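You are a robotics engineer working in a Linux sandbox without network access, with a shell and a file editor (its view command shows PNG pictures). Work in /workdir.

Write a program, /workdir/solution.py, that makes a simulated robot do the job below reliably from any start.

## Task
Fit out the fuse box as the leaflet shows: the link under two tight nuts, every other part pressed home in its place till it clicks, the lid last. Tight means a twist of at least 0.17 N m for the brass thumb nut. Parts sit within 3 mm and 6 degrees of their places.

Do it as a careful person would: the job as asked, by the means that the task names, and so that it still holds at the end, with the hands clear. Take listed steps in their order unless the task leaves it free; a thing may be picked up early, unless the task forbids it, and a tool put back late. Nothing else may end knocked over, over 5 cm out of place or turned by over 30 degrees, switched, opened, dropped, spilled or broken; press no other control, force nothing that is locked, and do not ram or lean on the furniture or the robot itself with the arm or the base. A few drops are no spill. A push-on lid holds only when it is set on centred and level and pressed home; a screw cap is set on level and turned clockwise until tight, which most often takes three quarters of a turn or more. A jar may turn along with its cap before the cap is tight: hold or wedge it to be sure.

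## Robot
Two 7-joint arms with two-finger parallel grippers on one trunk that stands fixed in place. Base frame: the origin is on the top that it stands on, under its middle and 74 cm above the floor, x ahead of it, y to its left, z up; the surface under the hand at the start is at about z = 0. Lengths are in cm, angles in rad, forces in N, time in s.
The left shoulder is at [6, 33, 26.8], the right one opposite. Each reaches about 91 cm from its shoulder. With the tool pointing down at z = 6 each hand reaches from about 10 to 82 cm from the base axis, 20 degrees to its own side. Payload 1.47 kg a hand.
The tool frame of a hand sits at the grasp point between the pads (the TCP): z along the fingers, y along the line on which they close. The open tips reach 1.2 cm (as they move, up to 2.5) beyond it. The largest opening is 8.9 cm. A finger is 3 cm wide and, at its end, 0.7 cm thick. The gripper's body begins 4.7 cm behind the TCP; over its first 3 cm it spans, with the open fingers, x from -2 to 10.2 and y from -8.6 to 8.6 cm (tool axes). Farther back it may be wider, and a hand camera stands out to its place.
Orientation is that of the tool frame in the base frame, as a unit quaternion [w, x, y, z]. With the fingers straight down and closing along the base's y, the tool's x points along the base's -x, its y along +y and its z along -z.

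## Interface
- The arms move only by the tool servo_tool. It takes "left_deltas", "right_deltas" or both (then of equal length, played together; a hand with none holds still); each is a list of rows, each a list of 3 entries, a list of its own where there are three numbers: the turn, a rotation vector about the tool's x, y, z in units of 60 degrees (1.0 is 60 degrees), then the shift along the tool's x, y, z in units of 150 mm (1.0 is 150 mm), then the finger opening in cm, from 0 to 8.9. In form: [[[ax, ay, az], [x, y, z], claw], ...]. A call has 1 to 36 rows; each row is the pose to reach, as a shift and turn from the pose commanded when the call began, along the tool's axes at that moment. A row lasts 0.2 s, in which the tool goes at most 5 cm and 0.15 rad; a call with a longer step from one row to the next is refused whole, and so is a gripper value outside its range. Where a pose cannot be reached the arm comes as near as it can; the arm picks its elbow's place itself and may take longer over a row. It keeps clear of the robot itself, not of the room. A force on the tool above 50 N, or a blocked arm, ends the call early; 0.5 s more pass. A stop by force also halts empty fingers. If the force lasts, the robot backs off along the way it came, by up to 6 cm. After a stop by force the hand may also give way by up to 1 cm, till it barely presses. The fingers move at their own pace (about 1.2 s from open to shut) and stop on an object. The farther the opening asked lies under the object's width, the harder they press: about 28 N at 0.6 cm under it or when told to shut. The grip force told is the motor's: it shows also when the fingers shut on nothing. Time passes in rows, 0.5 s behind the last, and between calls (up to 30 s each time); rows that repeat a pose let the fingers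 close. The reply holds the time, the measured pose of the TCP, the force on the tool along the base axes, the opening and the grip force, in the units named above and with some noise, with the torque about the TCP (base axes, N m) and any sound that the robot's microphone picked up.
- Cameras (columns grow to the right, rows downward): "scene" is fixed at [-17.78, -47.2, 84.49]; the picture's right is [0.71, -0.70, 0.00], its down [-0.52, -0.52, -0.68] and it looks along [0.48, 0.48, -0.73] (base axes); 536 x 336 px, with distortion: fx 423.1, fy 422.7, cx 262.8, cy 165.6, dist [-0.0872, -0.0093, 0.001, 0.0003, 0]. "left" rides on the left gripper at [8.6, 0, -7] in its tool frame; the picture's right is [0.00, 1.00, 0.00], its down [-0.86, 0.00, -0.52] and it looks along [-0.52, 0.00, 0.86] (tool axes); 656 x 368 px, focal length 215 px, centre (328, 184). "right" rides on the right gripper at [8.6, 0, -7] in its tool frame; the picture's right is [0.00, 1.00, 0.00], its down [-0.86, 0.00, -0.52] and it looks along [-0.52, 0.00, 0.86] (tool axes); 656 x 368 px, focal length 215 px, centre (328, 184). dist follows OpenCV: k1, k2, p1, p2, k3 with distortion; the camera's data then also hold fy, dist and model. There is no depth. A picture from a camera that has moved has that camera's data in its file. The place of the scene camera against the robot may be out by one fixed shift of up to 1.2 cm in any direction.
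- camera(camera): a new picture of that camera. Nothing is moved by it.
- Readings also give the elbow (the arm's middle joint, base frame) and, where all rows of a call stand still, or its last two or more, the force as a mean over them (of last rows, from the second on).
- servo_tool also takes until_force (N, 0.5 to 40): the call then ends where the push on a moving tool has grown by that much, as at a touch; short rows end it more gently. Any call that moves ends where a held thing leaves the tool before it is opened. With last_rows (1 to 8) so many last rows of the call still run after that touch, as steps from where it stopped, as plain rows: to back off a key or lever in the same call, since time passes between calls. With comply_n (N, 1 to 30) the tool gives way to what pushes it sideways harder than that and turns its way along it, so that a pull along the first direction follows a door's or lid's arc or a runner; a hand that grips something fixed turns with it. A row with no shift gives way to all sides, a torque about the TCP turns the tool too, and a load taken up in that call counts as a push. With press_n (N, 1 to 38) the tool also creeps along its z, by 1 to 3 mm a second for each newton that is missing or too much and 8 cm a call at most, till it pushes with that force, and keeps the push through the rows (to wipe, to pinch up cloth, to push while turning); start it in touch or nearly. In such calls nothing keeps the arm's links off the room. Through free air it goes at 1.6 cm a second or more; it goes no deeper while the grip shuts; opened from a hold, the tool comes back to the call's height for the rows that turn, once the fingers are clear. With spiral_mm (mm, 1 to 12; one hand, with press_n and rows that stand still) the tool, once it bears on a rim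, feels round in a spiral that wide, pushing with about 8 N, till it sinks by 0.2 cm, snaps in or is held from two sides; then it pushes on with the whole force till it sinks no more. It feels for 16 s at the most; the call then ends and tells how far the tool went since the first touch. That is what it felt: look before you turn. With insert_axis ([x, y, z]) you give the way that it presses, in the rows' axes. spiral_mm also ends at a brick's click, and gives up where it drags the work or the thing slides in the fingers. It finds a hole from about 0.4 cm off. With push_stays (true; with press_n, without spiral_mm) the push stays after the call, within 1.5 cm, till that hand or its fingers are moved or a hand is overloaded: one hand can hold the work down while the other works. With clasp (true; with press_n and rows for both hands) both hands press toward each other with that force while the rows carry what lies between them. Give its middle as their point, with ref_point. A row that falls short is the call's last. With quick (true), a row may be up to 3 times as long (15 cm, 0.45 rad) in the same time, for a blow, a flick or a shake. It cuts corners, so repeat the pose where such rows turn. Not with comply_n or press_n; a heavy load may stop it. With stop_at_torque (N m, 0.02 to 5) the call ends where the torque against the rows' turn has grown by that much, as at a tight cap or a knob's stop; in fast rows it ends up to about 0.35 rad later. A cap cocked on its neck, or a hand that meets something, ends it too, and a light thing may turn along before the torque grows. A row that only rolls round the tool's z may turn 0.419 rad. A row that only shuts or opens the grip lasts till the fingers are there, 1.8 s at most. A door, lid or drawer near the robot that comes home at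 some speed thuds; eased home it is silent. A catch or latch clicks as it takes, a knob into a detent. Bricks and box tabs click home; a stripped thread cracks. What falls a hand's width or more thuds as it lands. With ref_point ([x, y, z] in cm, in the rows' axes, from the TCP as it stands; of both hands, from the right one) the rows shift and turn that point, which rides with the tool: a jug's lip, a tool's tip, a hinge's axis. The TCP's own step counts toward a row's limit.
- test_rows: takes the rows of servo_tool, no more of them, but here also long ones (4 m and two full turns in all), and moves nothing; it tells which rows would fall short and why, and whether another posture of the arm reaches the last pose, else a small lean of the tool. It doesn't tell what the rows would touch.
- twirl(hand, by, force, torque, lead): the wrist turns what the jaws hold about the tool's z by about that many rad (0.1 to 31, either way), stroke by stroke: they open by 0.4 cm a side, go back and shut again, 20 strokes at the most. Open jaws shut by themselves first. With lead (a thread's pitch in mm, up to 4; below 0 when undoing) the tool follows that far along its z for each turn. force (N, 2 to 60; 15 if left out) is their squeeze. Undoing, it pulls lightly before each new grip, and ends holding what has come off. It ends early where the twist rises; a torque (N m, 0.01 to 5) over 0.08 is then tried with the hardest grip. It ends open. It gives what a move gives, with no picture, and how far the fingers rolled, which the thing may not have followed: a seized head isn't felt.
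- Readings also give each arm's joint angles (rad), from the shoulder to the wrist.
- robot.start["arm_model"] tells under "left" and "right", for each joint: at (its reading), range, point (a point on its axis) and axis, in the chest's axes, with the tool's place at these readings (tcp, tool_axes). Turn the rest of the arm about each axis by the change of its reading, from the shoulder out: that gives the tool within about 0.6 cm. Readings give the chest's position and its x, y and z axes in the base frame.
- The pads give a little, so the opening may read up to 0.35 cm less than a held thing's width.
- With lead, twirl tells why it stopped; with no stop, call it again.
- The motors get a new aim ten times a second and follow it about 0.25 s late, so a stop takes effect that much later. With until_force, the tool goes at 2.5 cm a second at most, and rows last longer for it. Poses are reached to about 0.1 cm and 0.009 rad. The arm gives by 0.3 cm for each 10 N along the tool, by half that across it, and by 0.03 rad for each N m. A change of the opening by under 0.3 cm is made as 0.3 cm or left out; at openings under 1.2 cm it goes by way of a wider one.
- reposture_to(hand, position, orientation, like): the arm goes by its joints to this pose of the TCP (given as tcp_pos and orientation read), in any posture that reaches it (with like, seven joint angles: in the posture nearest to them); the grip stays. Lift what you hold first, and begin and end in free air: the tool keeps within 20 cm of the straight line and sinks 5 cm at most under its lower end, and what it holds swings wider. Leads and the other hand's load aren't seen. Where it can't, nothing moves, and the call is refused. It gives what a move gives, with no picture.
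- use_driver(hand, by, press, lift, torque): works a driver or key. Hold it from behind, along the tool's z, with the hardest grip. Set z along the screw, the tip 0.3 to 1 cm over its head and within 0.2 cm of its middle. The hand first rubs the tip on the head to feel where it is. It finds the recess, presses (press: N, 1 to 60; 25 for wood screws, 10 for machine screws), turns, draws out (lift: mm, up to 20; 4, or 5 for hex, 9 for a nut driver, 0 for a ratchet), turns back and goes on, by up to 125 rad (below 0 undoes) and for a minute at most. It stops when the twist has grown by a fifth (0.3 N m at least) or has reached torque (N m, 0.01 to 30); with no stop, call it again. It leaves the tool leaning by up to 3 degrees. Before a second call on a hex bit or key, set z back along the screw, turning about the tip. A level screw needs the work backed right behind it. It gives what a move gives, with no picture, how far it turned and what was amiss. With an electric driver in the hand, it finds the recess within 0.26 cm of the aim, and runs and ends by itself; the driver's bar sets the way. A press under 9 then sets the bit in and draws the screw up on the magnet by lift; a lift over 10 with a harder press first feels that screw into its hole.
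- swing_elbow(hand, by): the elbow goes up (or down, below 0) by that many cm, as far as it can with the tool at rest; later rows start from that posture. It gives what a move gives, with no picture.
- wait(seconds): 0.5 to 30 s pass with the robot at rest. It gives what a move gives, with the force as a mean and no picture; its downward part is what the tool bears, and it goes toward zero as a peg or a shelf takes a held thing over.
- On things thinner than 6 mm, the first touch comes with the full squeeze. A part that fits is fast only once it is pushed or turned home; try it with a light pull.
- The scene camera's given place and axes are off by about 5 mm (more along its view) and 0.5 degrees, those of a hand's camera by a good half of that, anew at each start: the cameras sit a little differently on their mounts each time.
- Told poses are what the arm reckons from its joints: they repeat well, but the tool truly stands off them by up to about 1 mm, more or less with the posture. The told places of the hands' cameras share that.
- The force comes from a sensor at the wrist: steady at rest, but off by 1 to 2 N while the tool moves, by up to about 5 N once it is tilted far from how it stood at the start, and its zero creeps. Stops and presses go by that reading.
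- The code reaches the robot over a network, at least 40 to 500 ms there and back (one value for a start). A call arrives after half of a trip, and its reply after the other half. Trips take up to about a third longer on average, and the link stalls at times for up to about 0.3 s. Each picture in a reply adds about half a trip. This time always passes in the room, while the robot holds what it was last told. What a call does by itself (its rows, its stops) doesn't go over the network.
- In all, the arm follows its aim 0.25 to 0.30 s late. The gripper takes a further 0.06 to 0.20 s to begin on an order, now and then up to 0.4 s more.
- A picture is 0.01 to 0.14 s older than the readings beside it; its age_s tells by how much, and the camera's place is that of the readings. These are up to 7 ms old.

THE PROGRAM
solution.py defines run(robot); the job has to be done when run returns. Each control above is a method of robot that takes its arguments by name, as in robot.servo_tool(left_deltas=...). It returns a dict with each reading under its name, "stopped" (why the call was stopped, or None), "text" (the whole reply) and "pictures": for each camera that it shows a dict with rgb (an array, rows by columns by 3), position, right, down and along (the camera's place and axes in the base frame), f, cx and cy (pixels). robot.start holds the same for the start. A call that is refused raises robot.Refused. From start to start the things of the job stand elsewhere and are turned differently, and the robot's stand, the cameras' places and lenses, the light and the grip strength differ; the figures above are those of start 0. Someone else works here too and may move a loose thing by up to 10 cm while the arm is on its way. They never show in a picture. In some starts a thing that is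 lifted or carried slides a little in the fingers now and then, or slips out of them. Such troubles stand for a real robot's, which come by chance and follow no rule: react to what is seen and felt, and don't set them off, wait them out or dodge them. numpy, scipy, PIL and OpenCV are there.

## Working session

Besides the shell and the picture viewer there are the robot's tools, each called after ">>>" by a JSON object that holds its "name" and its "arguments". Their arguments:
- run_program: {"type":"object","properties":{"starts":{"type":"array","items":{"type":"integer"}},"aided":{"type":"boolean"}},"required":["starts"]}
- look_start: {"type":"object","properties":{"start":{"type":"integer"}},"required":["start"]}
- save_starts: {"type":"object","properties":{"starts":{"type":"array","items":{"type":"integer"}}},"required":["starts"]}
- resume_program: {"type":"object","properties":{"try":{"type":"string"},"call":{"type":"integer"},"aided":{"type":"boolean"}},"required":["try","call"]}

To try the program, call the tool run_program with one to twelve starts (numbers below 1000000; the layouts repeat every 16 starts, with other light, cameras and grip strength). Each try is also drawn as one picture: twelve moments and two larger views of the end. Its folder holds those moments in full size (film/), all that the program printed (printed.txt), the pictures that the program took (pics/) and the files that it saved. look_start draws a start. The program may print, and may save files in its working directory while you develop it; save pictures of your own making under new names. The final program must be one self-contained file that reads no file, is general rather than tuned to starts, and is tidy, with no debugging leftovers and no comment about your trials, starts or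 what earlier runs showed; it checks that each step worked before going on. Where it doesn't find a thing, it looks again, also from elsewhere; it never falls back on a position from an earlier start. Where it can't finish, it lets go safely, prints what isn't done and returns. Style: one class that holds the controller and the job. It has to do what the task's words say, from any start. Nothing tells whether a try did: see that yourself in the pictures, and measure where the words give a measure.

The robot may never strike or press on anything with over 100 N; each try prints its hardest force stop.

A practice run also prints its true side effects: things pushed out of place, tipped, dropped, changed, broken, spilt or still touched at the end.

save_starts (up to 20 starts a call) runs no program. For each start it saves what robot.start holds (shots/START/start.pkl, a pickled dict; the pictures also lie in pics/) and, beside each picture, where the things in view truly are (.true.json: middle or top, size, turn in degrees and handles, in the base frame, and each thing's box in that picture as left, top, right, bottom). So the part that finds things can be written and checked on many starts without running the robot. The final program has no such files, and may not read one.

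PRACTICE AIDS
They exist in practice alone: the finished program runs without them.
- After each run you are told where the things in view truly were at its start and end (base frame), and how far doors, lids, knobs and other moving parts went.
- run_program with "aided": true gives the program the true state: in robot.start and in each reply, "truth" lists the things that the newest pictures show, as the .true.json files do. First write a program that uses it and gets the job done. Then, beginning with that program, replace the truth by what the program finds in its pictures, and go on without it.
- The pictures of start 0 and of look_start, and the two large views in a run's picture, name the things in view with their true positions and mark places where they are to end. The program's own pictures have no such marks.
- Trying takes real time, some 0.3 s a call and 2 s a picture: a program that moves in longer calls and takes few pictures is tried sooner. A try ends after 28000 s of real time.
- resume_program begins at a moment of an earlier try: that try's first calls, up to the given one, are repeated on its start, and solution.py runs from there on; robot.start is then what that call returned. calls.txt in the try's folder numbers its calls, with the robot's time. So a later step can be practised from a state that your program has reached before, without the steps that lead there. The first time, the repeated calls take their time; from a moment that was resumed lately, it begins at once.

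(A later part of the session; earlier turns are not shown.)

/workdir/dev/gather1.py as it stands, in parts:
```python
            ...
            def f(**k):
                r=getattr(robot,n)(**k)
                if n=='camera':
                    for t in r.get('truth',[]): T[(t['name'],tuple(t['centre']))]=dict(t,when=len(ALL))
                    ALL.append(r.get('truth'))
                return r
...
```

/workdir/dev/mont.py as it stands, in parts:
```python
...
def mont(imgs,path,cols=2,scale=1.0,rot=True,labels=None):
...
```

```bash
cd /workdir && wc -l src/* dev/*.py && cat src/a_geom.py
```

```text
  326 src/a_geom.py
   16 src/b_models.py
  153 src/c_views.py
  221 src/e_motion.py
   32 dev/ba.py
   24 dev/ba2.py
   39 dev/ba3.py
   47 dev/base0.py
   19 dev/cv0.py
   36 dev/dims.py
   45 dev/gather1.py
   46 dev/kin.py
   13 dev/mont.py
    8 dev/show.py
   32 dev/tomo.py
 1057 total
"""Fit out the fuse box with two arms.

Loose parts lie on their sides. One hand picks a part up by its edges and hands it to the
other, which takes it by its top and presses it into its socket. Everything is found by fitting
solid models to pictures of the hand cameras, which are calibrated on the box at the start.

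Lengths are in cm. A pose is a 4 x 4 matrix. A part's own frame has its origin in the middle of
its top, z toward its pins and x along its socket's slots.
"""
import itertools
from types import SimpleNamespace

import cv2
import numpy as np
from scipy.optimize import least_squares
from scipy.spatial.transform import Rotation

HANDS = ("left", "right")
SIDE = {"left": 1.0, "right": -1.0}
OTHER = {"left": "right", "right": "left"}
X, Y, Z = np.eye(3)


# ---------------------------------------------------------------------------------- poses

def pose(rotation=None, position=None):
    result = np.eye(4)
    if rotation is not None:
        result[:3, :3] = rotation
    if position is not None:
        result[:3, 3] = position
    return result


def shift(x=0.0, y=0.0, z=0.0):
    return pose(position=(x, y, z))


def turn(axis, degrees):
    return pose(cv2.Rodrigues(np.asarray(axis, float) * np.radians(degrees))[0])


def nudge(change):
    """The pose made of a shift and a rotation vector."""
    return pose(cv2.Rodrigues(np.array(change[3:6], float))[0], change[:3])


def inverse(frame):
    return pose(frame[:3, :3].T, -frame[:3, :3].T @ frame[:3, 3])


def place(frame, points):
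    return np.asarray(points, float) @ frame[:3, :3].T + frame[:3, 3]


def unit(vector):
    vector = np.asarray(vector, float)
    return vector / np.maximum(np.linalg.norm(vector, axis=-1, keepdims=True), 1e-9)


def axes(z_axis, x_hint, position=None):
    """The pose with this z whose x is as near to the hint as it can be."""
    z_axis = unit(z_axis)
    y_axis = unit(np.cross(z_axis, x_hint))
    return pose(np.column_stack([np.cross(y_axis, z_axis), y_axis, z_axis]), position)


def rotation_vector(frame):
    return Rotation.from_matrix(frame[:3, :3]).as_rotvec()


def gap(first, second):
    """Distance and angle (degrees) between two poses."""
    cosine = (np.trace(first[:3, :3].T @ second[:3, :3]) - 1) / 2
    return np.linalg.norm(first[:3, 3] - second[:3, 3]), np.degrees(np.arccos(np.clip(cosine, -1, 1)))


DOWN = turn(Y, 180)
CAMERA = shift(8.6, 0, -7) @ axes((-0.518, 0, 0.855), Y)


def upright(position, yaw=0.0, pitch=0.0):
    """A tool pose with the fingers down; pitch swings them forward, away from the camera."""
    return shift(*position) @ turn(Z, yaw) @ turn(Y, -pitch) @ DOWN


def looking_at(target, distance, yaw, slant):
    """The tool pose whose camera sees the target from that far, slanted from straight above."""
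    tool = upright(target, yaw, slant - 31.2)
    return shift(*(-tool[:3, :3] @ (CAMERA[:3, 3] + distance * CAMERA[:3, 2]))) @ tool


# --------------------------------------------------------------------------------- solids

def prism(outline, z_range, material=None, smooth=False):
    """A convex solid along z over a counterclockwise outline."""
    outline = np.asarray(outline, float)
    sides = np.roll(outline, -1, axis=0) - outline
    normals = unit(np.column_stack([sides[:, 1], -sides[:, 0], np.zeros(len(sides))]))
    offsets = np.r_[(normals[:, :2] * outline).sum(1), -z_range[0], z_range[1]]
    corners = np.vstack([np.column_stack([outline, np.full(len(outline), z)]) for z in z_range])
    return SimpleNamespace(normals=np.vstack([normals, -Z, Z]), offsets=offsets, corners=corners,
                           material=material, smooth=smooth)


def block(x_range, y_range, z_range, material=None):
    (x0, x1), (y0, y1) = sorted(x_range), sorted(y_range)
    return prism([(x0, y0), (x1, y0), (x1, y1), (x0, y1)], sorted(z_range), material)


def slab(width, depth, z_range, material=None, x=0.0, y=0.0):
    return block((x - width / 2, x + width / 2), (y - depth / 2, y + depth / 2), z_range, material)


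def rod(radius, z_range, material=None, x=0.0, y=0.0, sides=16):
    angles = np.arange(sides) * 2 * np.pi / sides
    outline = np.column_stack([x + radius * np.cos(angles), y + radius * np.sin(angles)])
    return prism(outline, z_range, material, smooth=True)


def moved(solids, frame):
    result = []
    for solid in solids:
        normals = solid.normals @ frame[:3, :3].T
        result.append(SimpleNamespace(
            normals=normals, offsets=solid.offsets + normals @ frame[:3, 3],
            corners=place(frame, solid.corners), material=solid.material, smooth=solid.smooth))
    return result


def clearance(points, solids):
    """For each point, a lower bound of its distance to the solids (below 0 inside one)."""
    result = np.full(len(points), 99.0)
    for solid in solids:
        result = np.minimum(result, (points @ solid.normals.T - solid.offsets).max(1))
    return result


def hidden(points, eye, solids, beyond=False):
    """Whether a solid lies between the eye and each point (or anywhere on that ray)."""
    rays = points - eye
    limit = np.inf if beyond else 1 - 0.03 / np.linalg.norm(rays, axis=1)
    result = np.zeros(len(points), bool)
    for solid in solids:
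        rate = rays @ solid.normals.T
        rate[np.abs(rate) < 1e-9] = 1e-9
        cut = (solid.offsets - solid.normals @ eye) / rate
        enter = np.where(rate < 0, cut, 0).max(1)
        leave = np.where(rate > 0, cut, np.inf).min(1)
        result |= (enter < leave) & (enter < limit)
    return result


def spaced(start, end, step):
    """The middles of equal pieces of a line, and the length of one piece."""
    length = np.linalg.norm(end - start)
    count = max(1, round(length / step))
    return start + (end - start) * ((np.arange(count) + 0.5) / count)[:, None], length / count


def face_samples(solid, step):
    """Rows of point, normal and area that cover a prism."""
    count = len(solid.corners) // 2
    low, high = solid.corners[:count], solid.corners[count:]
    rows = []
    for i in range(count):
        line, width = spaced(low[i], low[(i + 1) % count], step)
        rises, height = spaced(np.zeros(3), high[i] - low[i], step)
        rows += [[*(p + rise), *solid.normals[i], width * height] for p in line for rise in rises]
    least, size = low.min(0), np.ptp(low, axis=0)
    line, width = spaced(least, least + X * size[0], step)
    across, depth = spaced(np.zeros(3), Y * size[1], step)
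    for point in (p + offset for p in line for offset in across):
        if (solid.normals[:count] @ point < solid.offsets[:count]).all():
            rows.append([*point, *-Z, width * depth])
            rows.append([*(point + high[0] - low[0]), *Z, width * depth])
    return np.array(rows)


def edge_samples(solid, step):
    """Rows of point, direction, both faces' normals, length and sharpness along a prism's edges."""
    count = len(solid.corners) // 2
    low, high = solid.corners[:count], solid.corners[count:]
    rows = []
    for i in range(count):
        j = (i + 1) % count
        for start, end, other, sharp in ((low[i], low[j], -Z, True), (high[i], high[j], Z, True),
                                         (low[j], high[j], solid.normals[j], not solid.smooth)):
            line, length = spaced(start, end, step)
            rows += [[*p, *unit(end - start), *solid.normals[i], *other, length, sharp] for p in line]
    return np.array(rows)


def shape(solids, step=0.4, **properties):
    """A model of a thing: its solids, with samples of their faces and edges by material."""
    layers = {}
    for solid in solids:
        others = [other for other in solids if other is not solid]
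        faces, edges = face_samples(solid, step), edge_samples(solid, step)
        layers.setdefault(solid.material, []).append(
            (faces[clearance(faces[:, :3], others) > 0.01], edges[clearance(edges[:, :3], others) > 0.01]))
    layers = {material: [np.vstack(rows) for rows in zip(*found)] for material, found in layers.items()}
    corners = np.vstack([solid.corners for solid in solids])
    return SimpleNamespace(solids=solids, layers=layers, corners=corners,
                           middle=(corners.min(0) + corners.max(0)) / 2, **properties)


# ------------------------------------------------------------------------------ the robot

def tip_reach(opening):
    """How far the fingertips reach beyond the TCP; they swing on links."""
    return np.sqrt(5.5 ** 2 - (opening / 2 - 0.9) ** 2) - 3.0


def finger_solids(opening):
    inner, tip = opening / 2, tip_reach(opening)
    pieces = ((1.5, 0.0, 0.7, 0.0, 5.2), (0.65, 0.7, 1.3, 0.9, 4.2), (1.5, 0.4, 1.9, 3.9, 6.0),
              (1.0, 1.2, 3.5, 5.0, 8.0))
    return [block((-half, half), (side * (inner + y0), side * (inner + y1)), (tip - z0, tip - z1), "black")
            for side in (-1, 1) for half, y0, y1, z0, z1 in pieces]


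def hand_solids(opening):
    return finger_solids(opening) + [slab(4.0, 7.0, (-7.7, -4.7)), slab(7.0, 11.0, (-15.0, -7.7)),
                                     slab(3.6, 3.6, (-10.2, -6.2), x=9.3)]


def hand_spheres(opening):
    """Rows of centre and radius that cover a hand, finely at the fingertips."""
    inner, tip = opening / 2, tip_reach(opening)
    rows = []
    for side in (-1, 1):
        rows += [(x, side * (inner + y), tip - z, 0.0) for x in np.linspace(-1.5, 1.5, 7) for y in (0, 0.35, 0.7)
                 for z in (0, 0.45, 0.9, 1.5, 2.2, 3.0)]
        rows += [(x, side * (inner + 1.3), tip - z, 0.0) for x in (-0.65, 0, 0.65) for z in (0.9, 1.5, 2.2, 3.0)]
        rows += [(x, side * (inner + 1.1), tip - 4.6, 0.8) for x in (-0.8, 0.8)]
        rows += [(0, side * (inner + 2.6), tip - 6.1, 1.1), (0, side * (inner / 2 + 5), -6.8, 1.8),
                 (0, side * 1.5, -6.7, 2.1), (0, side * 2.0, -10.5, 3.9), (0, side * 5.0, -16.5, 2.0)]
    rows += [(9.2, 0, -8.0, 2.4), (6.5, 0, -10.8, 1.3), (-5.2, 0, -10.5, 2.4),
             (0, 0, -15, 4.3), (0, 0, -20, 4.5), (0, 0, -25, 5.0)]
    return np.array(rows)


def arm_chain(model, chest):
    """An arm's joints in the base frame."""
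    low, high = np.array(model["range"]).T
    joint_axes = unit(model["axis"])
    return SimpleNamespace(
        at=np.array(model["at"]), low=low + 0.08, high=high - 0.08, axes=joint_axes,
        points=np.array(model["point"]) + chest, cross=np.cross(np.eye(3), joint_axes[:, None]),
        tool=axes(model["tool_axes"][2], model["tool_axes"][0], np.array(model["tcp"]) + chest))


def forward(chain, angles):
    """The tool's pose, and each joint's point and axis."""
    change = (angles - chain.at)[:, None, None]
    turns = np.eye(3) + np.sin(change) * chain.cross + (1 - np.cos(change)) * chain.cross @ chain.cross
    rotation, position = np.eye(3), np.zeros(3)
    points, joint_axes = np.empty((7, 3)), np.empty((7, 3))
    for i in range(7):
        points[i], joint_axes[i] = rotation @ chain.points[i] + position, rotation @ chain.axes[i]
        rotation = rotation @ turns[i]
        position = points[i] - rotation @ chain.points[i]
    return pose(rotation, position) @ chain.tool, points, joint_axes


def converge(chain, target, angles, low, high):
    """Damped least squares toward the target with the elbow kept up; the angles and what is left."""
    for _ in range(40):
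        tool, points, joint_axes = forward(chain, angles)
        error = np.r_[(target[:3, 3] - tool[:3, 3]) / 30, rotation_vector(target @ inverse(tool))]
        jacobian = np.vstack([np.cross(joint_axes, tool[:3, 3] - points).T / 30, joint_axes.T])
        free = np.ones(7)
        for _ in range(2):
            active = jacobian * free
            solver = active.T @ np.linalg.inv(active @ active.T + 3e-4 * np.eye(6))
            wish = -0.5 * angles * (np.arange(7) == 2) * free
            step = solver @ (error - active @ wish) + wish
            free = free * ~(((angles >= high) & (step > 0)) | ((angles <= low) & (step < 0)))
        angles = np.clip(angles + step * min(1.0, 0.5 / max(np.abs(step).max(), 1e-9)), low, high)
        if np.abs(step).max() < 3e-3:
            break
    return angles, np.linalg.norm(error)


def posture(chain, side, target):
    """Joint angles with the elbow up that reach the target, or None."""
    wrist = place(target, (0, 0, -22)) - chain.points[0]
    angles = np.array([-side * np.arctan2(wrist[1], wrist[0]), 0.0, 0.0, 1.9, 0.0, 1.2, 0.0])
    roll = forward(chain, angles)[0][:3, :3].T @ target[:3, 0]
    angles[6] = side * -np.arctan2(roll[1], roll[0])
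    endless = np.r_[np.zeros(6), 9.0]
    angles, _ = converge(chain, target, angles, chain.low - endless, chain.high + endless)
    angles[6] = (angles[6] + np.pi) % (2 * np.pi) - np.pi
    margin = np.r_[np.zeros(6), 0.1]
    angles, error = converge(chain, target, angles, chain.low + margin, chain.high - margin)
    return angles if error < 4e-3 else None


def arm_spheres(chain, angles):
    """Spheres over the upper arm, and spheres over the forearm and wrist."""
    _, points, _ = forward(chain, angles)
    upper = [(*(points[1] + share * (points[3] - points[1])), 7.5) for share in (0, 0.33, 0.66, 1)]
    fore = [(*(points[3] + share * (points[4] - points[3])), 7.0) for share in (0.25, 0.5, 0.75, 1)]
    return np.array(upper), np.array(fore)


def sphere_gap(first, second):
    distances = np.linalg.norm(first[:, None, :3] - second[None, :, :3], axis=2)
    return (distances - first[:, None, 3] - second[None, :, 3]).min()


def carried(frame, spheres):
    return np.column_stack([place(frame, spheres[:, :3]), spheres[:, 3]])


def room_left(spheres, solids):
    """The least distance of the spheres from the solids."""
    return (clearance(spheres[:, :3], solids) - spheres[:, 3]).min()


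ROBOT_SOLIDS = [rod(5.2, (0, 11)), slab(14.0, 5.0, (7, 12), x=-1.5), slab(14.0, 5.0, (10, 80), x=-5.0)] + [
    solid for y in (-33, 33) for solid in (rod(6.6, (0, 1.5), x=6, y=y), rod(5.0, (0, 18), x=6, y=y),
                                           rod(8.0, (18, 33), x=6, y=y), slab(8, 6, (0, 6), x=-1, y=y))]
```

```bash
cd /workdir && cat src/b_models.py src/c_views.py
```

```text
# ------------------------------------------------------------------- the box and its parts

FLOOR = 3.53
FUSE_SOCKETS = [(x, 8.8 - 2.4 * i) for x in (0.3, -4.5) for i in range(6)]
RELAY_SOCKETS = [(4.7, 8.0 - 4.0 * i) for i in range(5)]
STUDS = [(0.5, -7.45), (-4.5, -7.45)]
SLOTS = np.array([(x, y, FLOOR, 1.3) for x, y in FUSE_SOCKETS]
                 + [(x, y + side, FLOOR, 1.1) for x, y in RELAY_SOCKETS for side in (-0.8, 0.8)])
BOX_SOLIDS = [slab(18.0, 24.9, (0, 0.8), "plate"), slab(14.8, 21.1, (0, 2.45), "dark"),
              slab(13.8, 20.0, (0, 3.5), "dark"), block((-6.3, 6.5), (-4.1, 9.8), (0, 4.1), "dark"),
              block((2.9, 6.5), (-9.8, 9.8), (0, 4.1), "dark")] + [
    solid for x, y in STUDS for solid in (rod(0.85, (0, 4.45), "dark", x, y), rod(0.3, (0, 6.15), "gold", x, y))]
RACK_SOLIDS = [block((-9.1, 0.85), (-34.5, -17), (0, 1.65), "cream"), block((6.75, 11.05), (-38, -17), (0, 1.65), "cream")]
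LEAFLET_SOLIDS = moved([prism([(0, 0), (20, 0), (18, 33)], (-22.5, 22.5), "paper")], shift(18.5, 0, 0) @ turn(X, 90))


# -------------------------------------------------------------------------------- pictures

def project(view, points):
    """Pixel columns and rows of points; points behind the camera fall far outside."""
    local = (np.asarray(points, float) - view.frame[:3, 3]) @ view.frame[:3, :3]
    depth = local[..., 2:]
    return np.where(depth > 0.5, local[..., :2] / np.maximum(depth, 0.5) * view.focal + view.centre, -999.0)


def on_level(view, pixels, height):
    """Where the rays of pixels meet a level plane."""
    flat = (np.asarray(pixels, float) - view.centre) / view.focal
    rays = np.concatenate([flat, np.ones_like(flat[..., :1])], -1) @ view.frame[:3, :3].T
    eye = view.frame[:3, 3]
    return eye + rays * ((height - eye[2]) / np.minimum(rays[..., 2:], -1e-3))


def lookup(image, pixels):
    """The image at a grid of pixels, interpolated; 0 outside."""
    return cv2.remap(image, pixels.astype(np.float32), None, cv2.INTER_LINEAR)


def paint(canvas, view, solids, value, grow=0):
    for solid in solids:
        local = place(inverse(view.frame), solid.corners)
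        if local[:, 2].max() < 1:
            continue
        front, back = local[local[:, 2] >= 1], local[local[:, 2] < 1]
        share = (front[:, None, 2:] - 1) / (front[:, None, 2:] - back[None, :, 2:])
        local = np.vstack([front, (front[:, None] + share * (back[None] - front[:, None])).reshape(-1, 3)])
        pixels = local[:, :2] / local[:, 2:] * view.focal + view.centre
        hull = cv2.convexHull(np.round(pixels * 4).astype(np.int32))
        cv2.fillConvexPoly(canvas, hull, value, shift=2)
        if grow:
            cv2.polylines(canvas, [hull], True, value, 2 * grow, shift=2)


def make_view(picture, hand, tool, opening):
    """A picture with its told place; the mask `open` leaves out the hand that carries the camera."""
    told = axes(picture["along"], picture["right"], picture["position"])
    view = SimpleNamespace(rgb=picture["rgb"], hand=hand, tool=tool, opening=opening, told=told, frame=told,
                           focal=picture["f"], centre=np.array([picture["cx"], picture["cy"]]) - 0.5, maps={})
    view.open = np.ones(view.rgb.shape[:2], np.float32)
    paint(view.open, view, moved(hand_solids(opening)[:-1], tool), 0.0, grow=9)
    return view


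def table_colour(views):
    """The colour of the bare, lit table as these pictures show it."""
    colours = []
    for view in views:
        rows, columns = np.nonzero(view.open[::6, ::6])
        spots = on_level(view, np.column_stack([columns, rows]) * 6, 0.0)
        near = (np.abs(spots[:, 0] - 30) < 20) & (np.abs(spots[:, 1]) < 45)
        colours.append(cv2.blur(view.rgb, (3, 3))[::6, ::6][rows[near], columns[near]])
    colours = np.vstack(colours).astype(float)
    brightness = colours.sum(1)
    low, high = np.percentile(brightness, (50, 85))
    return np.median(colours[(brightness >= low) & (brightness <= high)], axis=0).astype(np.float32)


def level_grid(frame, half_x, half_y, step):
    """Points on the x-y plane of a frame, with x along the rows."""
    xs, ys = (np.arange(-round(half / step), round(half / step) + 1) * step for half in (half_x, half_y))
    grid = np.stack(np.broadcast_arrays(xs[:, None], ys[None, :], 0.0), -1)
    return place(frame, grid)


def mosaic(views, grid, feature):
    """The mean over the views of a feature image, at the points of a grid."""
    total, count = 0.0, 1e-3
    for view in views:
        pixels = project(view, grid)
        total = total + lookup(feature(view) * view.open, pixels)
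        count = count + lookup(view.open, pixels)
    return (total / count).astype(np.float32)


def slot_distance(points, half_length):
    """How far points lie outside the gold frame of a slot at the origin."""
    return np.maximum(np.abs(points[..., 0]) - half_length, np.abs(points[..., 1]) - 0.2)


def locate_box(views):
    """The rough pose of the box, from its gold slots on a dark ground; None if it isn't seen."""
    def gold(view):
        yellow = view.tone[..., :2].mean(2) - view.tone[..., 2]
        return np.clip(yellow, 0, 0.25) * (cv2.blur(view.tone[..., 2], (9, 9)) < 0.4)

    step, middle = 0.2, shift(38, 0, FLOOR)
    grid = level_grid(middle, 30, 55, step)
    image = cv2.GaussianBlur(mosaic(views, grid, gold), (0, 0), 1.0)
    best = (0.35, None)
    for yaw in np.arange(-40, 40.1, 1.5):
        local = level_grid(turn(Z, -yaw), 9, 11, step)
        bars = np.min([slot_distance(local - slot[:3], slot[3]) for slot in SLOTS], axis=0)
        pattern = cv2.GaussianBlur((bars < 0.1).astype(np.float32), (0, 0), 1.5)
        match = cv2.matchTemplate(image, pattern, cv2.TM_CCOEFF_NORMED)
        row, column = np.unravel_index(match.argmax(), match.shape)
        if match.max() > best[0]:
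            x, y, _ = grid[row + pattern.shape[0] // 2, column + pattern.shape[1] // 2]
            best = (match.max(), shift(x, y) @ turn(Z, yaw))
    return best[1]


def measure_slots(view, box, reach):
    """The slots that the view shows clearly within reach of their expected places, and their pixels."""
    step = 0.04
    image = np.sqrt(view.rgb[..., :2].astype(np.float32).sum(2))
    matches = []
    for slot in SLOTS:
        pattern = np.exp(-(slot_distance(level_grid(np.eye(4), 1.6, 0.52, step), slot[3]) / 0.12) ** 2)
        grid = level_grid(box @ shift(*slot[:3]), 1.6 + reach, 0.52 + reach, step)
        matches.append(cv2.matchTemplate(lookup(image, project(view, grid)), pattern.astype(np.float32),
                                         cv2.TM_CCOEFF_NORMED))
    offsets = level_grid(np.eye(4), reach, reach, step)
    common = offsets.reshape(-1, 3)[cv2.GaussianBlur(np.sum(np.maximum(matches, 0), axis=0), (0, 0), 2).argmax()]
    near = np.abs(offsets - common).max(2) < 0.35
    found, pixels = [], []
    for slot, match in zip(SLOTS, matches):
        peak = np.max(match * near)
        if peak > 0.55:
            weights = np.maximum(match - 0.9 * peak, 0) * near
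            offset = np.tensordot(weights, offsets, 2) / weights.sum()
            found.append(slot[:3])
            pixels.append(project(view, place(box, slot[:3] + offset)))
    return np.reshape(found, (-1, 3)), np.reshape(pixels, (-1, 2))


def solve_mounts(views, sightings, box):
    """The box's pose, and for each hand its camera's error and the bias of its told place."""
    spread = np.r_[np.tile([0.3, 0.3, 0.5, 0.007, 0.007, 0.007, 0.06, 0.06, 0.06], 2), 2, 2, 0.05, 0.1,
                   np.tile([0.025, 0.025, 0.02, 0.0007, 0.0007, 0.0007], len(views))]

    def unpack(scaled):
        values = scaled * spread
        mounts = {hand: nudge(values[9 * i:9 * i + 6]) for i, hand in enumerate(HANDS)}
        biases = {hand: shift(*values[9 * i + 6:9 * i + 9]) for i, hand in enumerate(HANDS)}
        return box @ nudge([*values[18:21], 0, 0, values[21]]), mounts, biases, values[22:].reshape(-1, 6)

    def misses(scaled):
        frame, mounts, biases, wobbles = unpack(scaled)
        rows = [scaled]
        for view, (slots, pixels), wobble in zip(views, sightings, wobbles):
            view.frame = biases[view.hand] @ view.told @ mounts[view.hand] @ nudge(wobble)
            rows.append((project(view, place(frame, slots)) - pixels).ravel() / 0.4)
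        return np.concatenate(rows)

    solution = least_squares(misses, np.zeros(len(spread)), loss="soft_l1", max_nfev=25).x
    miss = np.median(np.abs(misses(solution)[len(spread):])) * 0.4
    return (*unpack(solution)[:3], miss)
```

```bash
cd /workdir && cat src/e_motion.py dev/gather1.py; ls runs runs/009_start3 runs/009_start3/pics; cat runs/009_start3/calls.txt
```

```text
# --------------------------------------------------------------------------------- the job

WIDE = 8.9


class Setback(Exception):
    """A step didn't work out; the job looks again and tries anew."""


class FuseBoxJob:
    """Drives both arms through the leaflet's steps."""

    def __init__(self, robot):
        self.robot = robot
        self.readings = robot.start
        chest = np.array(robot.start["chest position"], float)
        self.chains = {hand: arm_chain(robot.start["arm_model"][hand], chest) for hand in HANDS}
        self.claw = {hand: self.opening(hand) for hand in HANDS}
        self.aim = dict.fromkeys(HANDS)
        self.mount = {hand: np.eye(4) for hand in HANDS}
        self.bias = {hand: np.eye(4) for hand in HANDS}
        self.white = dict.fromkeys(HANDS)
        self.held = dict.fromkeys(HANDS)
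        self.box = None
        self.fixtures = []
        self.loose = []
        self.seated = []

    # ---- readings

    def tool(self, hand):
        w, x, y, z = self.readings[hand + "_orientation"]
        return self.bias[hand] @ pose(Rotation.from_quat([x, y, z, w]).as_matrix(), self.readings[hand + "_tcp_pos"])

    def opening(self, hand):
        return float(np.clip(self.readings[hand + "_gripper_width"], 0.0, WIDE))

    def angles(self, hand):
        return np.array(self.readings[hand + "_joint angles"])

    def force(self, hand):
        return np.array(self.readings[hand + "_wrist_force"])

    def heard(self, *sounds):
        return any(sound in str(self.readings.get("heard", "")) for sound in sounds)

    def call(self, control, **arguments):
        try:
            self.readings = getattr(self.robot, control)(**arguments)
        except self.robot.Refused as refusal:
            raise Setback(f"{control} was refused: {refusal}") from refusal

    def picture(self, hand):
        picture = self.robot.camera(camera=hand)["pictures"][hand]
        view = make_view(picture, hand, inverse(self.bias[hand]) @ self.tool(hand), self.opening(hand))
        view.tool = self.tool(hand)
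        view.frame = self.bias[hand] @ view.told @ self.mount[hand]
        if self.white[hand] is None:
            self.white[hand] = table_colour([view])
        view.tone = view.rgb / self.white[hand]
        return view

    # ---- moving

    def rows(self, hand, target, step):
        """Rows that lead straight to the target, and the pose that they start from."""
        start = self.tool(hand)
        if self.aim[hand] is not None and gap(start, self.aim[hand])[0] < 0.25:
            start = self.aim[hand]
        change = inverse(start) @ target
        way, spin = change[:3, 3], rotation_vector(change)
        count = min(34, int(max(np.linalg.norm(way) / step, np.linalg.norm(spin) / 0.13)) + 1)
        return [[(spin * share / np.radians(60)).tolist(), (way * share / 15).tolist(), float(self.claw[hand])]
                for share in np.arange(1, count + 1) / count]

    def glide(self, hand, target, step=3.0, claw=None, **options):
        """Move in a straight line; tells whether the move ran to its end."""
        if claw is not None:
            self.claw[hand] = claw
        self.call("servo_tool", **{hand + "_deltas": self.rows(hand, target, step)}, **options)
        whole = not self.readings["stopped"]
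        self.aim[hand] = target if whole and "press_n" not in options else None
        return whole

    def stand(self, hand, count, **options):
        self.call("servo_tool", **{hand + "_deltas": [[[0, 0, 0], [0, 0, 0], float(self.claw[hand])]] * count},
                  **options)

    def grip(self, hand, claw):
        self.claw[hand] = claw
        self.stand(hand, 2)

    def obstacles(self, without=None):
        things = [thing for thing in self.loose + self.seated if thing is not without]
        return self.fixtures + [solid for thing in things for solid in moved([thing.shape.hull], thing.pose)]

    def load_spheres(self, hand):
        """Spheres over a hand and what it holds, in the tool's frame."""
        spheres = hand_spheres(self.opening(hand))
        held = self.held[hand]
        if held is not None:
            corners = place(held.pose, held.shape.hull.corners)
            spheres = np.vstack([spheres, np.column_stack([corners, np.zeros(len(corners))])])
        return spheres

    def arm_room(self, hand, angles, spheres, solids):
        """The room that a posture leaves to the things, the table, and the robot itself."""
        spheres = carried(forward(self.chains[hand], angles)[0], spheres)
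        upper, fore = arm_spheres(self.chains[hand], angles)
        other = OTHER[hand]
        bulk = np.vstack([*arm_spheres(self.chains[other], self.angles(other)),
                          carried(self.tool(other), hand_spheres(self.opening(other))[-20:])])
        outer = np.vstack([spheres, fore])
        return (min(room_left(outer, solids), (outer[:, 2] - outer[:, 3]).min()),
                min(room_left(outer, ROBOT_SOLIDS), sphere_gap(spheres[-20:], upper),
                    sphere_gap(np.vstack([outer[-24:], upper]), bulk)))

    def reach(self, hand, target, margin=1.0):
        """A posture in which the hand stands at the target with room to spare, or None."""
        angles = posture(self.chains[hand], SIDE[hand], target)
        if angles is None:
            return None
        things, own = self.arm_room(hand, angles, self.load_spheres(hand), self.obstacles())
        return angles if things > margin and own > 0.3 else None

    def sweep_is_free(self, hand, start, end):
        """Whether turning the joints evenly from one posture to another keeps clear of everything."""
        spheres, solids = self.load_spheres(hand), self.obstacles()
        shares = np.linspace(0, 1, 4 + int(np.abs(end - start).max() / 0.2))
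        rooms = np.array([self.arm_room(hand, start + share * (end - start), spheres, solids) for share in shares])
        return rooms[:, 0].min() > 3.5 and rooms[:, 1].min() > min(1.0, rooms[0, 1] - 0.3, rooms[-1, 1] - 0.3)

    def swing(self, hand, target, angles):
        told = inverse(self.bias[hand]) @ target
        x, y, z, w = Rotation.from_matrix(told[:3, :3]).as_quat()
        self.aim[hand] = None
        self.call("reposture_to", hand=hand, position=told[:3, 3].tolist(),
                  orientation=[float(w), float(x), float(y), float(z)], like=angles.tolist())
        if self.readings["stopped"] or gap(self.tool(hand), target)[0] > 0.6:
            raise Setback(f"the {hand} arm stopped on its way: {self.readings['stopped']}")
        self.aim[hand] = target

    def stations(self, hand, end):
        """Poses straight over, or over and nearer than, a pose, from which the arm may swing."""
        for back, up in ((0, 0), (0, 4), (0, 8), (5, 10), (0, 15), (12, 15)):
            station = shift(-back, 0, up) @ end
            angles = self.reach(hand, station, 3.6)
            if angles is not None:
                yield station, angles

    def travel(self, hand, target):
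        """Go to a pose in free air by a way that is clear."""
        here, now = self.tool(hand), self.angles(hand)
        if max(np.divide(gap(here, target), (0.3, 1.5))) < 1:
            return
        starts = [(here, now)] + [(station, now + angles - posture(self.chains[hand], SIDE[hand], here))
                                  for station, angles in self.stations(hand, here)
                                  if station[2, 3] > here[2, 3] and posture(self.chains[hand], SIDE[hand], here) is not None]
        ends = list(self.stations(hand, target))
        hub = upright((32, 24 * SIDE[hand], 28), 135 * SIDE[hand])
        hubs = [(hub, posture(self.chains[hand], SIDE[hand], hub))]
        routes = sorted(itertools.product(range(2), range(len(starts)), range(len(ends))), key=lambda r: (r[0], sum(r)))
        for detour, i, j in routes:
            stops = [starts[i], *hubs[:detour], ends[j]]
            if all(self.sweep_is_free(hand, a[1], b[1]) for a, b in zip(stops, stops[1:])):
                break
        else:
            raise Setback(f"no clear way for the {hand} arm")
        if i and not self.glide(hand, stops[0][0]):
            raise Setback(f"the {hand} arm stopped on its way: {self.readings['stopped']}")
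        for station, angles in stops[1:]:
            self.swing(hand, station, angles)
        if gap(stops[-1][0], target)[0] > 0.01 and not self.glide(hand, target):
            raise Setback(f"the {hand} arm stopped on its way: {self.readings['stopped']}")

    def park(self, hand):
        self.travel(hand, upright((30, 57 * SIDE[hand], 30), 180))

    def view_from(self, hand, target):
        """A picture from that tool pose, or None if the hand can't get there."""
        if self.reach(hand, target) is None:
            return None
        try:
            self.travel(hand, target)
        except Setback:
            return None
        return self.picture(hand)

    # ---- finding the box and calibrating the cameras

    def find_box(self):
        views = []
        for x, y, slant in ((36, 20, 18), (32, 34, 10), (30, 14, 30)):
            for hand in HANDS:
                view = self.view_from(hand, looking_at((x, y * SIDE[hand], 0), 38, 0, slant))
                views += [view] if view else []
            self.box = locate_box(views) if views else None
            if self.box is not None:
                self.fixtures = moved(BOX_SOLIDS + RACK_SOLIDS + LEAFLET_SOLIDS, self.box)
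                return views
        raise Setback("the fuse box isn't to be seen")

    def calibrate(self):
        """Look at the box from all sides to learn its place and how each camera sits on its hand."""
        views = []
        for hand in HANDS:
            self.park(OTHER[hand])
            for yaw, slant, distance in ((0, 10, 26), (0, 25, 18), (90, 25, 18), (180, 25, 18), (270, 20, 19),
                                         (180, 8, 22)):
                view = self.view_from(hand, self.box @ looking_at((0, 0, FLOOR), distance, yaw * SIDE[hand], slant))
                views += [view] if view else []
        for reach in (1.12, 0.48):
            sightings = [measure_slots(view, self.box, reach) for view in views]
            self.box, self.mount, self.bias, miss = solve_mounts(views, sightings, self.box)
        self.aim = dict.fromkeys(HANDS)
        for hand in HANDS:
            if miss > 0.5 or sum(len(slots) for view, (slots, _) in zip(views, sightings) if view.hand == hand) < 30:
                raise Setback("the cameras couldn't be calibrated on the box")
        self.fixtures = moved(BOX_SOLIDS + RACK_SOLIDS + LEAFLET_SOLIDS, self.box)
        return views


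def run(robot):
    import pickle,time
    np.set_printoptions(precision=3,suppress=True,linewidth=200)
    j=FuseBoxJob(robot); D={}
    slim=lambda v:{k:x for k,x in vars(v).items() if k not in('tone','open','maps')}
    D['first']=[slim(v) for v in j.find_box()]; b0=j.box
    D['cal']=[slim(v) for v in j.calibrate()]
    D.update(box=j.box,mount=j.mount,bias=j.bias,white=j.white)
    T={}
    cam=robot.camera
    def pic(h):
        v=FuseBoxJob.picture(j,h); return v
    class R:
        Refused=robot.Refused; start=robot.start
        def __getattr__(s,n):
            def f(**k):
                r=getattr(robot,n)(**k)
                if n=='camera':
                    for t in r.get('truth',[]): T[(t['name'],tuple(t['centre']))]=dict(t,when=len(ALL))
                    ALL.append(r.get('truth'))
                return r
            return f
    ALL=[]; j.robot=R(); D['survey']=[]; D['close']=[]
    yb=j.box[1,3]; xb=j.box[0,3]
    for h in ('right','left'):
        j.park(OTHER[h]); s=SIDE[h]
        for x,y,yaw,sl in ((xb+13,yb+12*s,0,22),(xb+15,yb+38*s,0,15),(xb-7,yb+38*s,0,10),(xb-7,yb+12*s,0,10),(12,14*s,180,15),(14,52*s,180,15)):
            v=j.view_from(h,looking_at((x,y,0),30,yaw,sl))
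            if v: D['survey'].append(dict(slim(v),truth=ALL[-1]))
            else: print('skip',h,x,y)
    j.park('left')
    things=sorted(T.values(),key=lambda t:t['centre'][1]); prev='right'
    for t in things:
        h='left' if t['centre'][1]>-5 else 'right'
        if h!=prev: j.park(prev); prev=h
        vs=[]; y0=np.degrees(np.arctan2(t['centre'][1]-33*SIDE[h],t['centre'][0]-6))
        for yaw in (180,70,290,0,125,235):
            v=j.view_from(h,looking_at(t['centre'],16,y0+yaw,25))
            if v: vs.append(dict(slim(v),truth=ALL[-1]))
            if len(vs)==2: break
        D['close'].append((t,vs))
    pickle.dump(D,open('data.pkl','wb'))
    print('box',b0[:2,3],j.box[:3,3],np.degrees(rotation_vector(j.box)[2]),len(things),[len(c[1]) for c in D['close']])
    for h in HANDS: print(h,j.mount[h][:3,3],rotation_vector(j.mount[h]),j.bias[h][:3,3],j.white[h])
runs:
002_start0
003_start0
004_start0
005_start0
006_start0
007_start0
008_start0
009_start3

runs/009_start3:
calls.txt
film
film.png
pics
printed.txt
solution.py

runs/009_start3/pics:
000_left.json
000_left.png
000_right.json
000_right.png
000_scene.json
000_scene.png
002_left.json
002_left.png
004_right.json
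004_right.png
010_right.json
010_right.png
012_right.json
012_right.png
015_right.json
015_right.png
017_right.json
017_right.png
020_right.json
020_right.png
022_right.json
022_right.png
1 1.8 s reposture_to
2 1.9 s camera
3 4.0 s reposture_to
4 4.1 s camera
5 7.7 s reposture_to
6 10.8 s reposture_to
7 16.0 s reposture_to
8 16.1 s camera
9 17.6 s reposture_to
10 17.7 s camera
11 24.0 s reposture_to
12 24.1 s camera
13 26.9 s reposture_to
14 27.0 s camera
15 29.9 s reposture_to
16 30.0 s camera
17 33.0 s reposture_to
18 33.1 s camera
```

View /workdir/runs/009_start3/film.png

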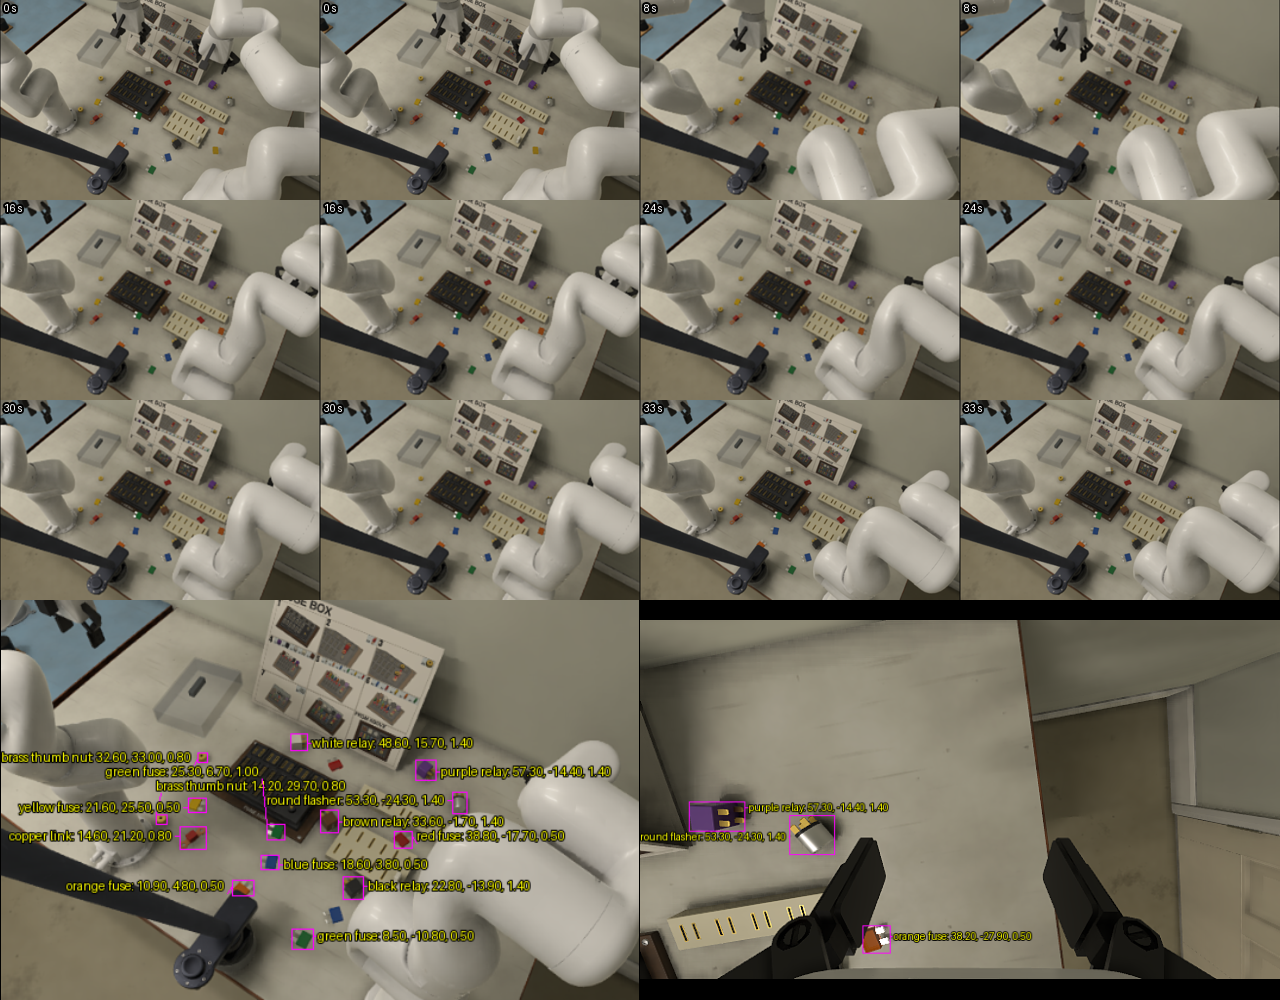

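```bash
cd /workdir && cat dev/mont.py && cat runs/009_start3/printed.txt | tail -20 && cat runs/009_start3/pics/002_left.json && python3 -c "
import sys; sys.path.insert(0,'dev')
from mont import mont
from PIL import Image; import numpy as np, glob
fs=sorted(glob.glob('runs/009_start3/pics/0[0-9][0-9]_[lr]*.png'))[2:]
mont([np.array(Image.open(f).convert('RGB')) for f in fs],'v/a.png',2,1,labels=[f[-14:] for f in fs])
"
```

```text
import sys, numpy as np, cv2
def mont(imgs,path,cols=2,scale=1.0,rot=True,labels=None):
    out=[]
    for i,im in enumerate(imgs):
        im=np.ascontiguousarray(im[::-1,::-1] if rot else im)
        if scale!=1: im=cv2.resize(im,None,fx=scale,fy=scale,interpolation=cv2.INTER_CUBIC if scale>1 else cv2.INTER_AREA)
        if labels: cv2.putText(im,str(labels[i]),(3,14),cv2.FONT_HERSHEY_SIMPLEX,0.45,(255,0,255),1,cv2.LINE_AA)
        out.append(im)
    h=max(i.shape[0] for i in out); w=max(i.shape[1] for i in out)
    rows=(len(out)+cols-1)//cols
    W=np.zeros((rows*h,cols*w,3),np.uint8)
    for k,im in enumerate(out): W[k//cols*h:k//cols*h+im.shape[0],k%cols*w:k%cols*w+im.shape[1]]=im
    cv2.imwrite(path,W[...,::-1])
numpy/_core/fromnumeric.py:3860: RuntimeWarning: Mean of empty slice.
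  return _methods._mean(a, axis=axis, dtype=dtype,
numpy/_core/_methods.py:144: RuntimeWarning: invalid value encountered in scalar divide
  ret = ret.dtype.type(ret / rcount)
Traceback (most recent call last):
  File "solution.py", line 724, in run
    D['cal']=[slim(v) for v in j.calibrate()]
                               ~~~~~~~~~~~^^
  File "solution.py", line 713, in calibrate
    raise Setback("the cameras couldn't be calibrated on the box")
<run_path>.Setback: the cameras couldn't be calibrated on the box
{"position": [24.19, 20.07, 36.06], "right": [-0.0017, 1.0, 0.0005], "down": [0.9507, 0.0015, 0.3103], "along": [0.3103, 0.001, -0.9507], "f": 215.1, "cx": 328.0, "cy": 184.0, "age_s": 0.017}
```

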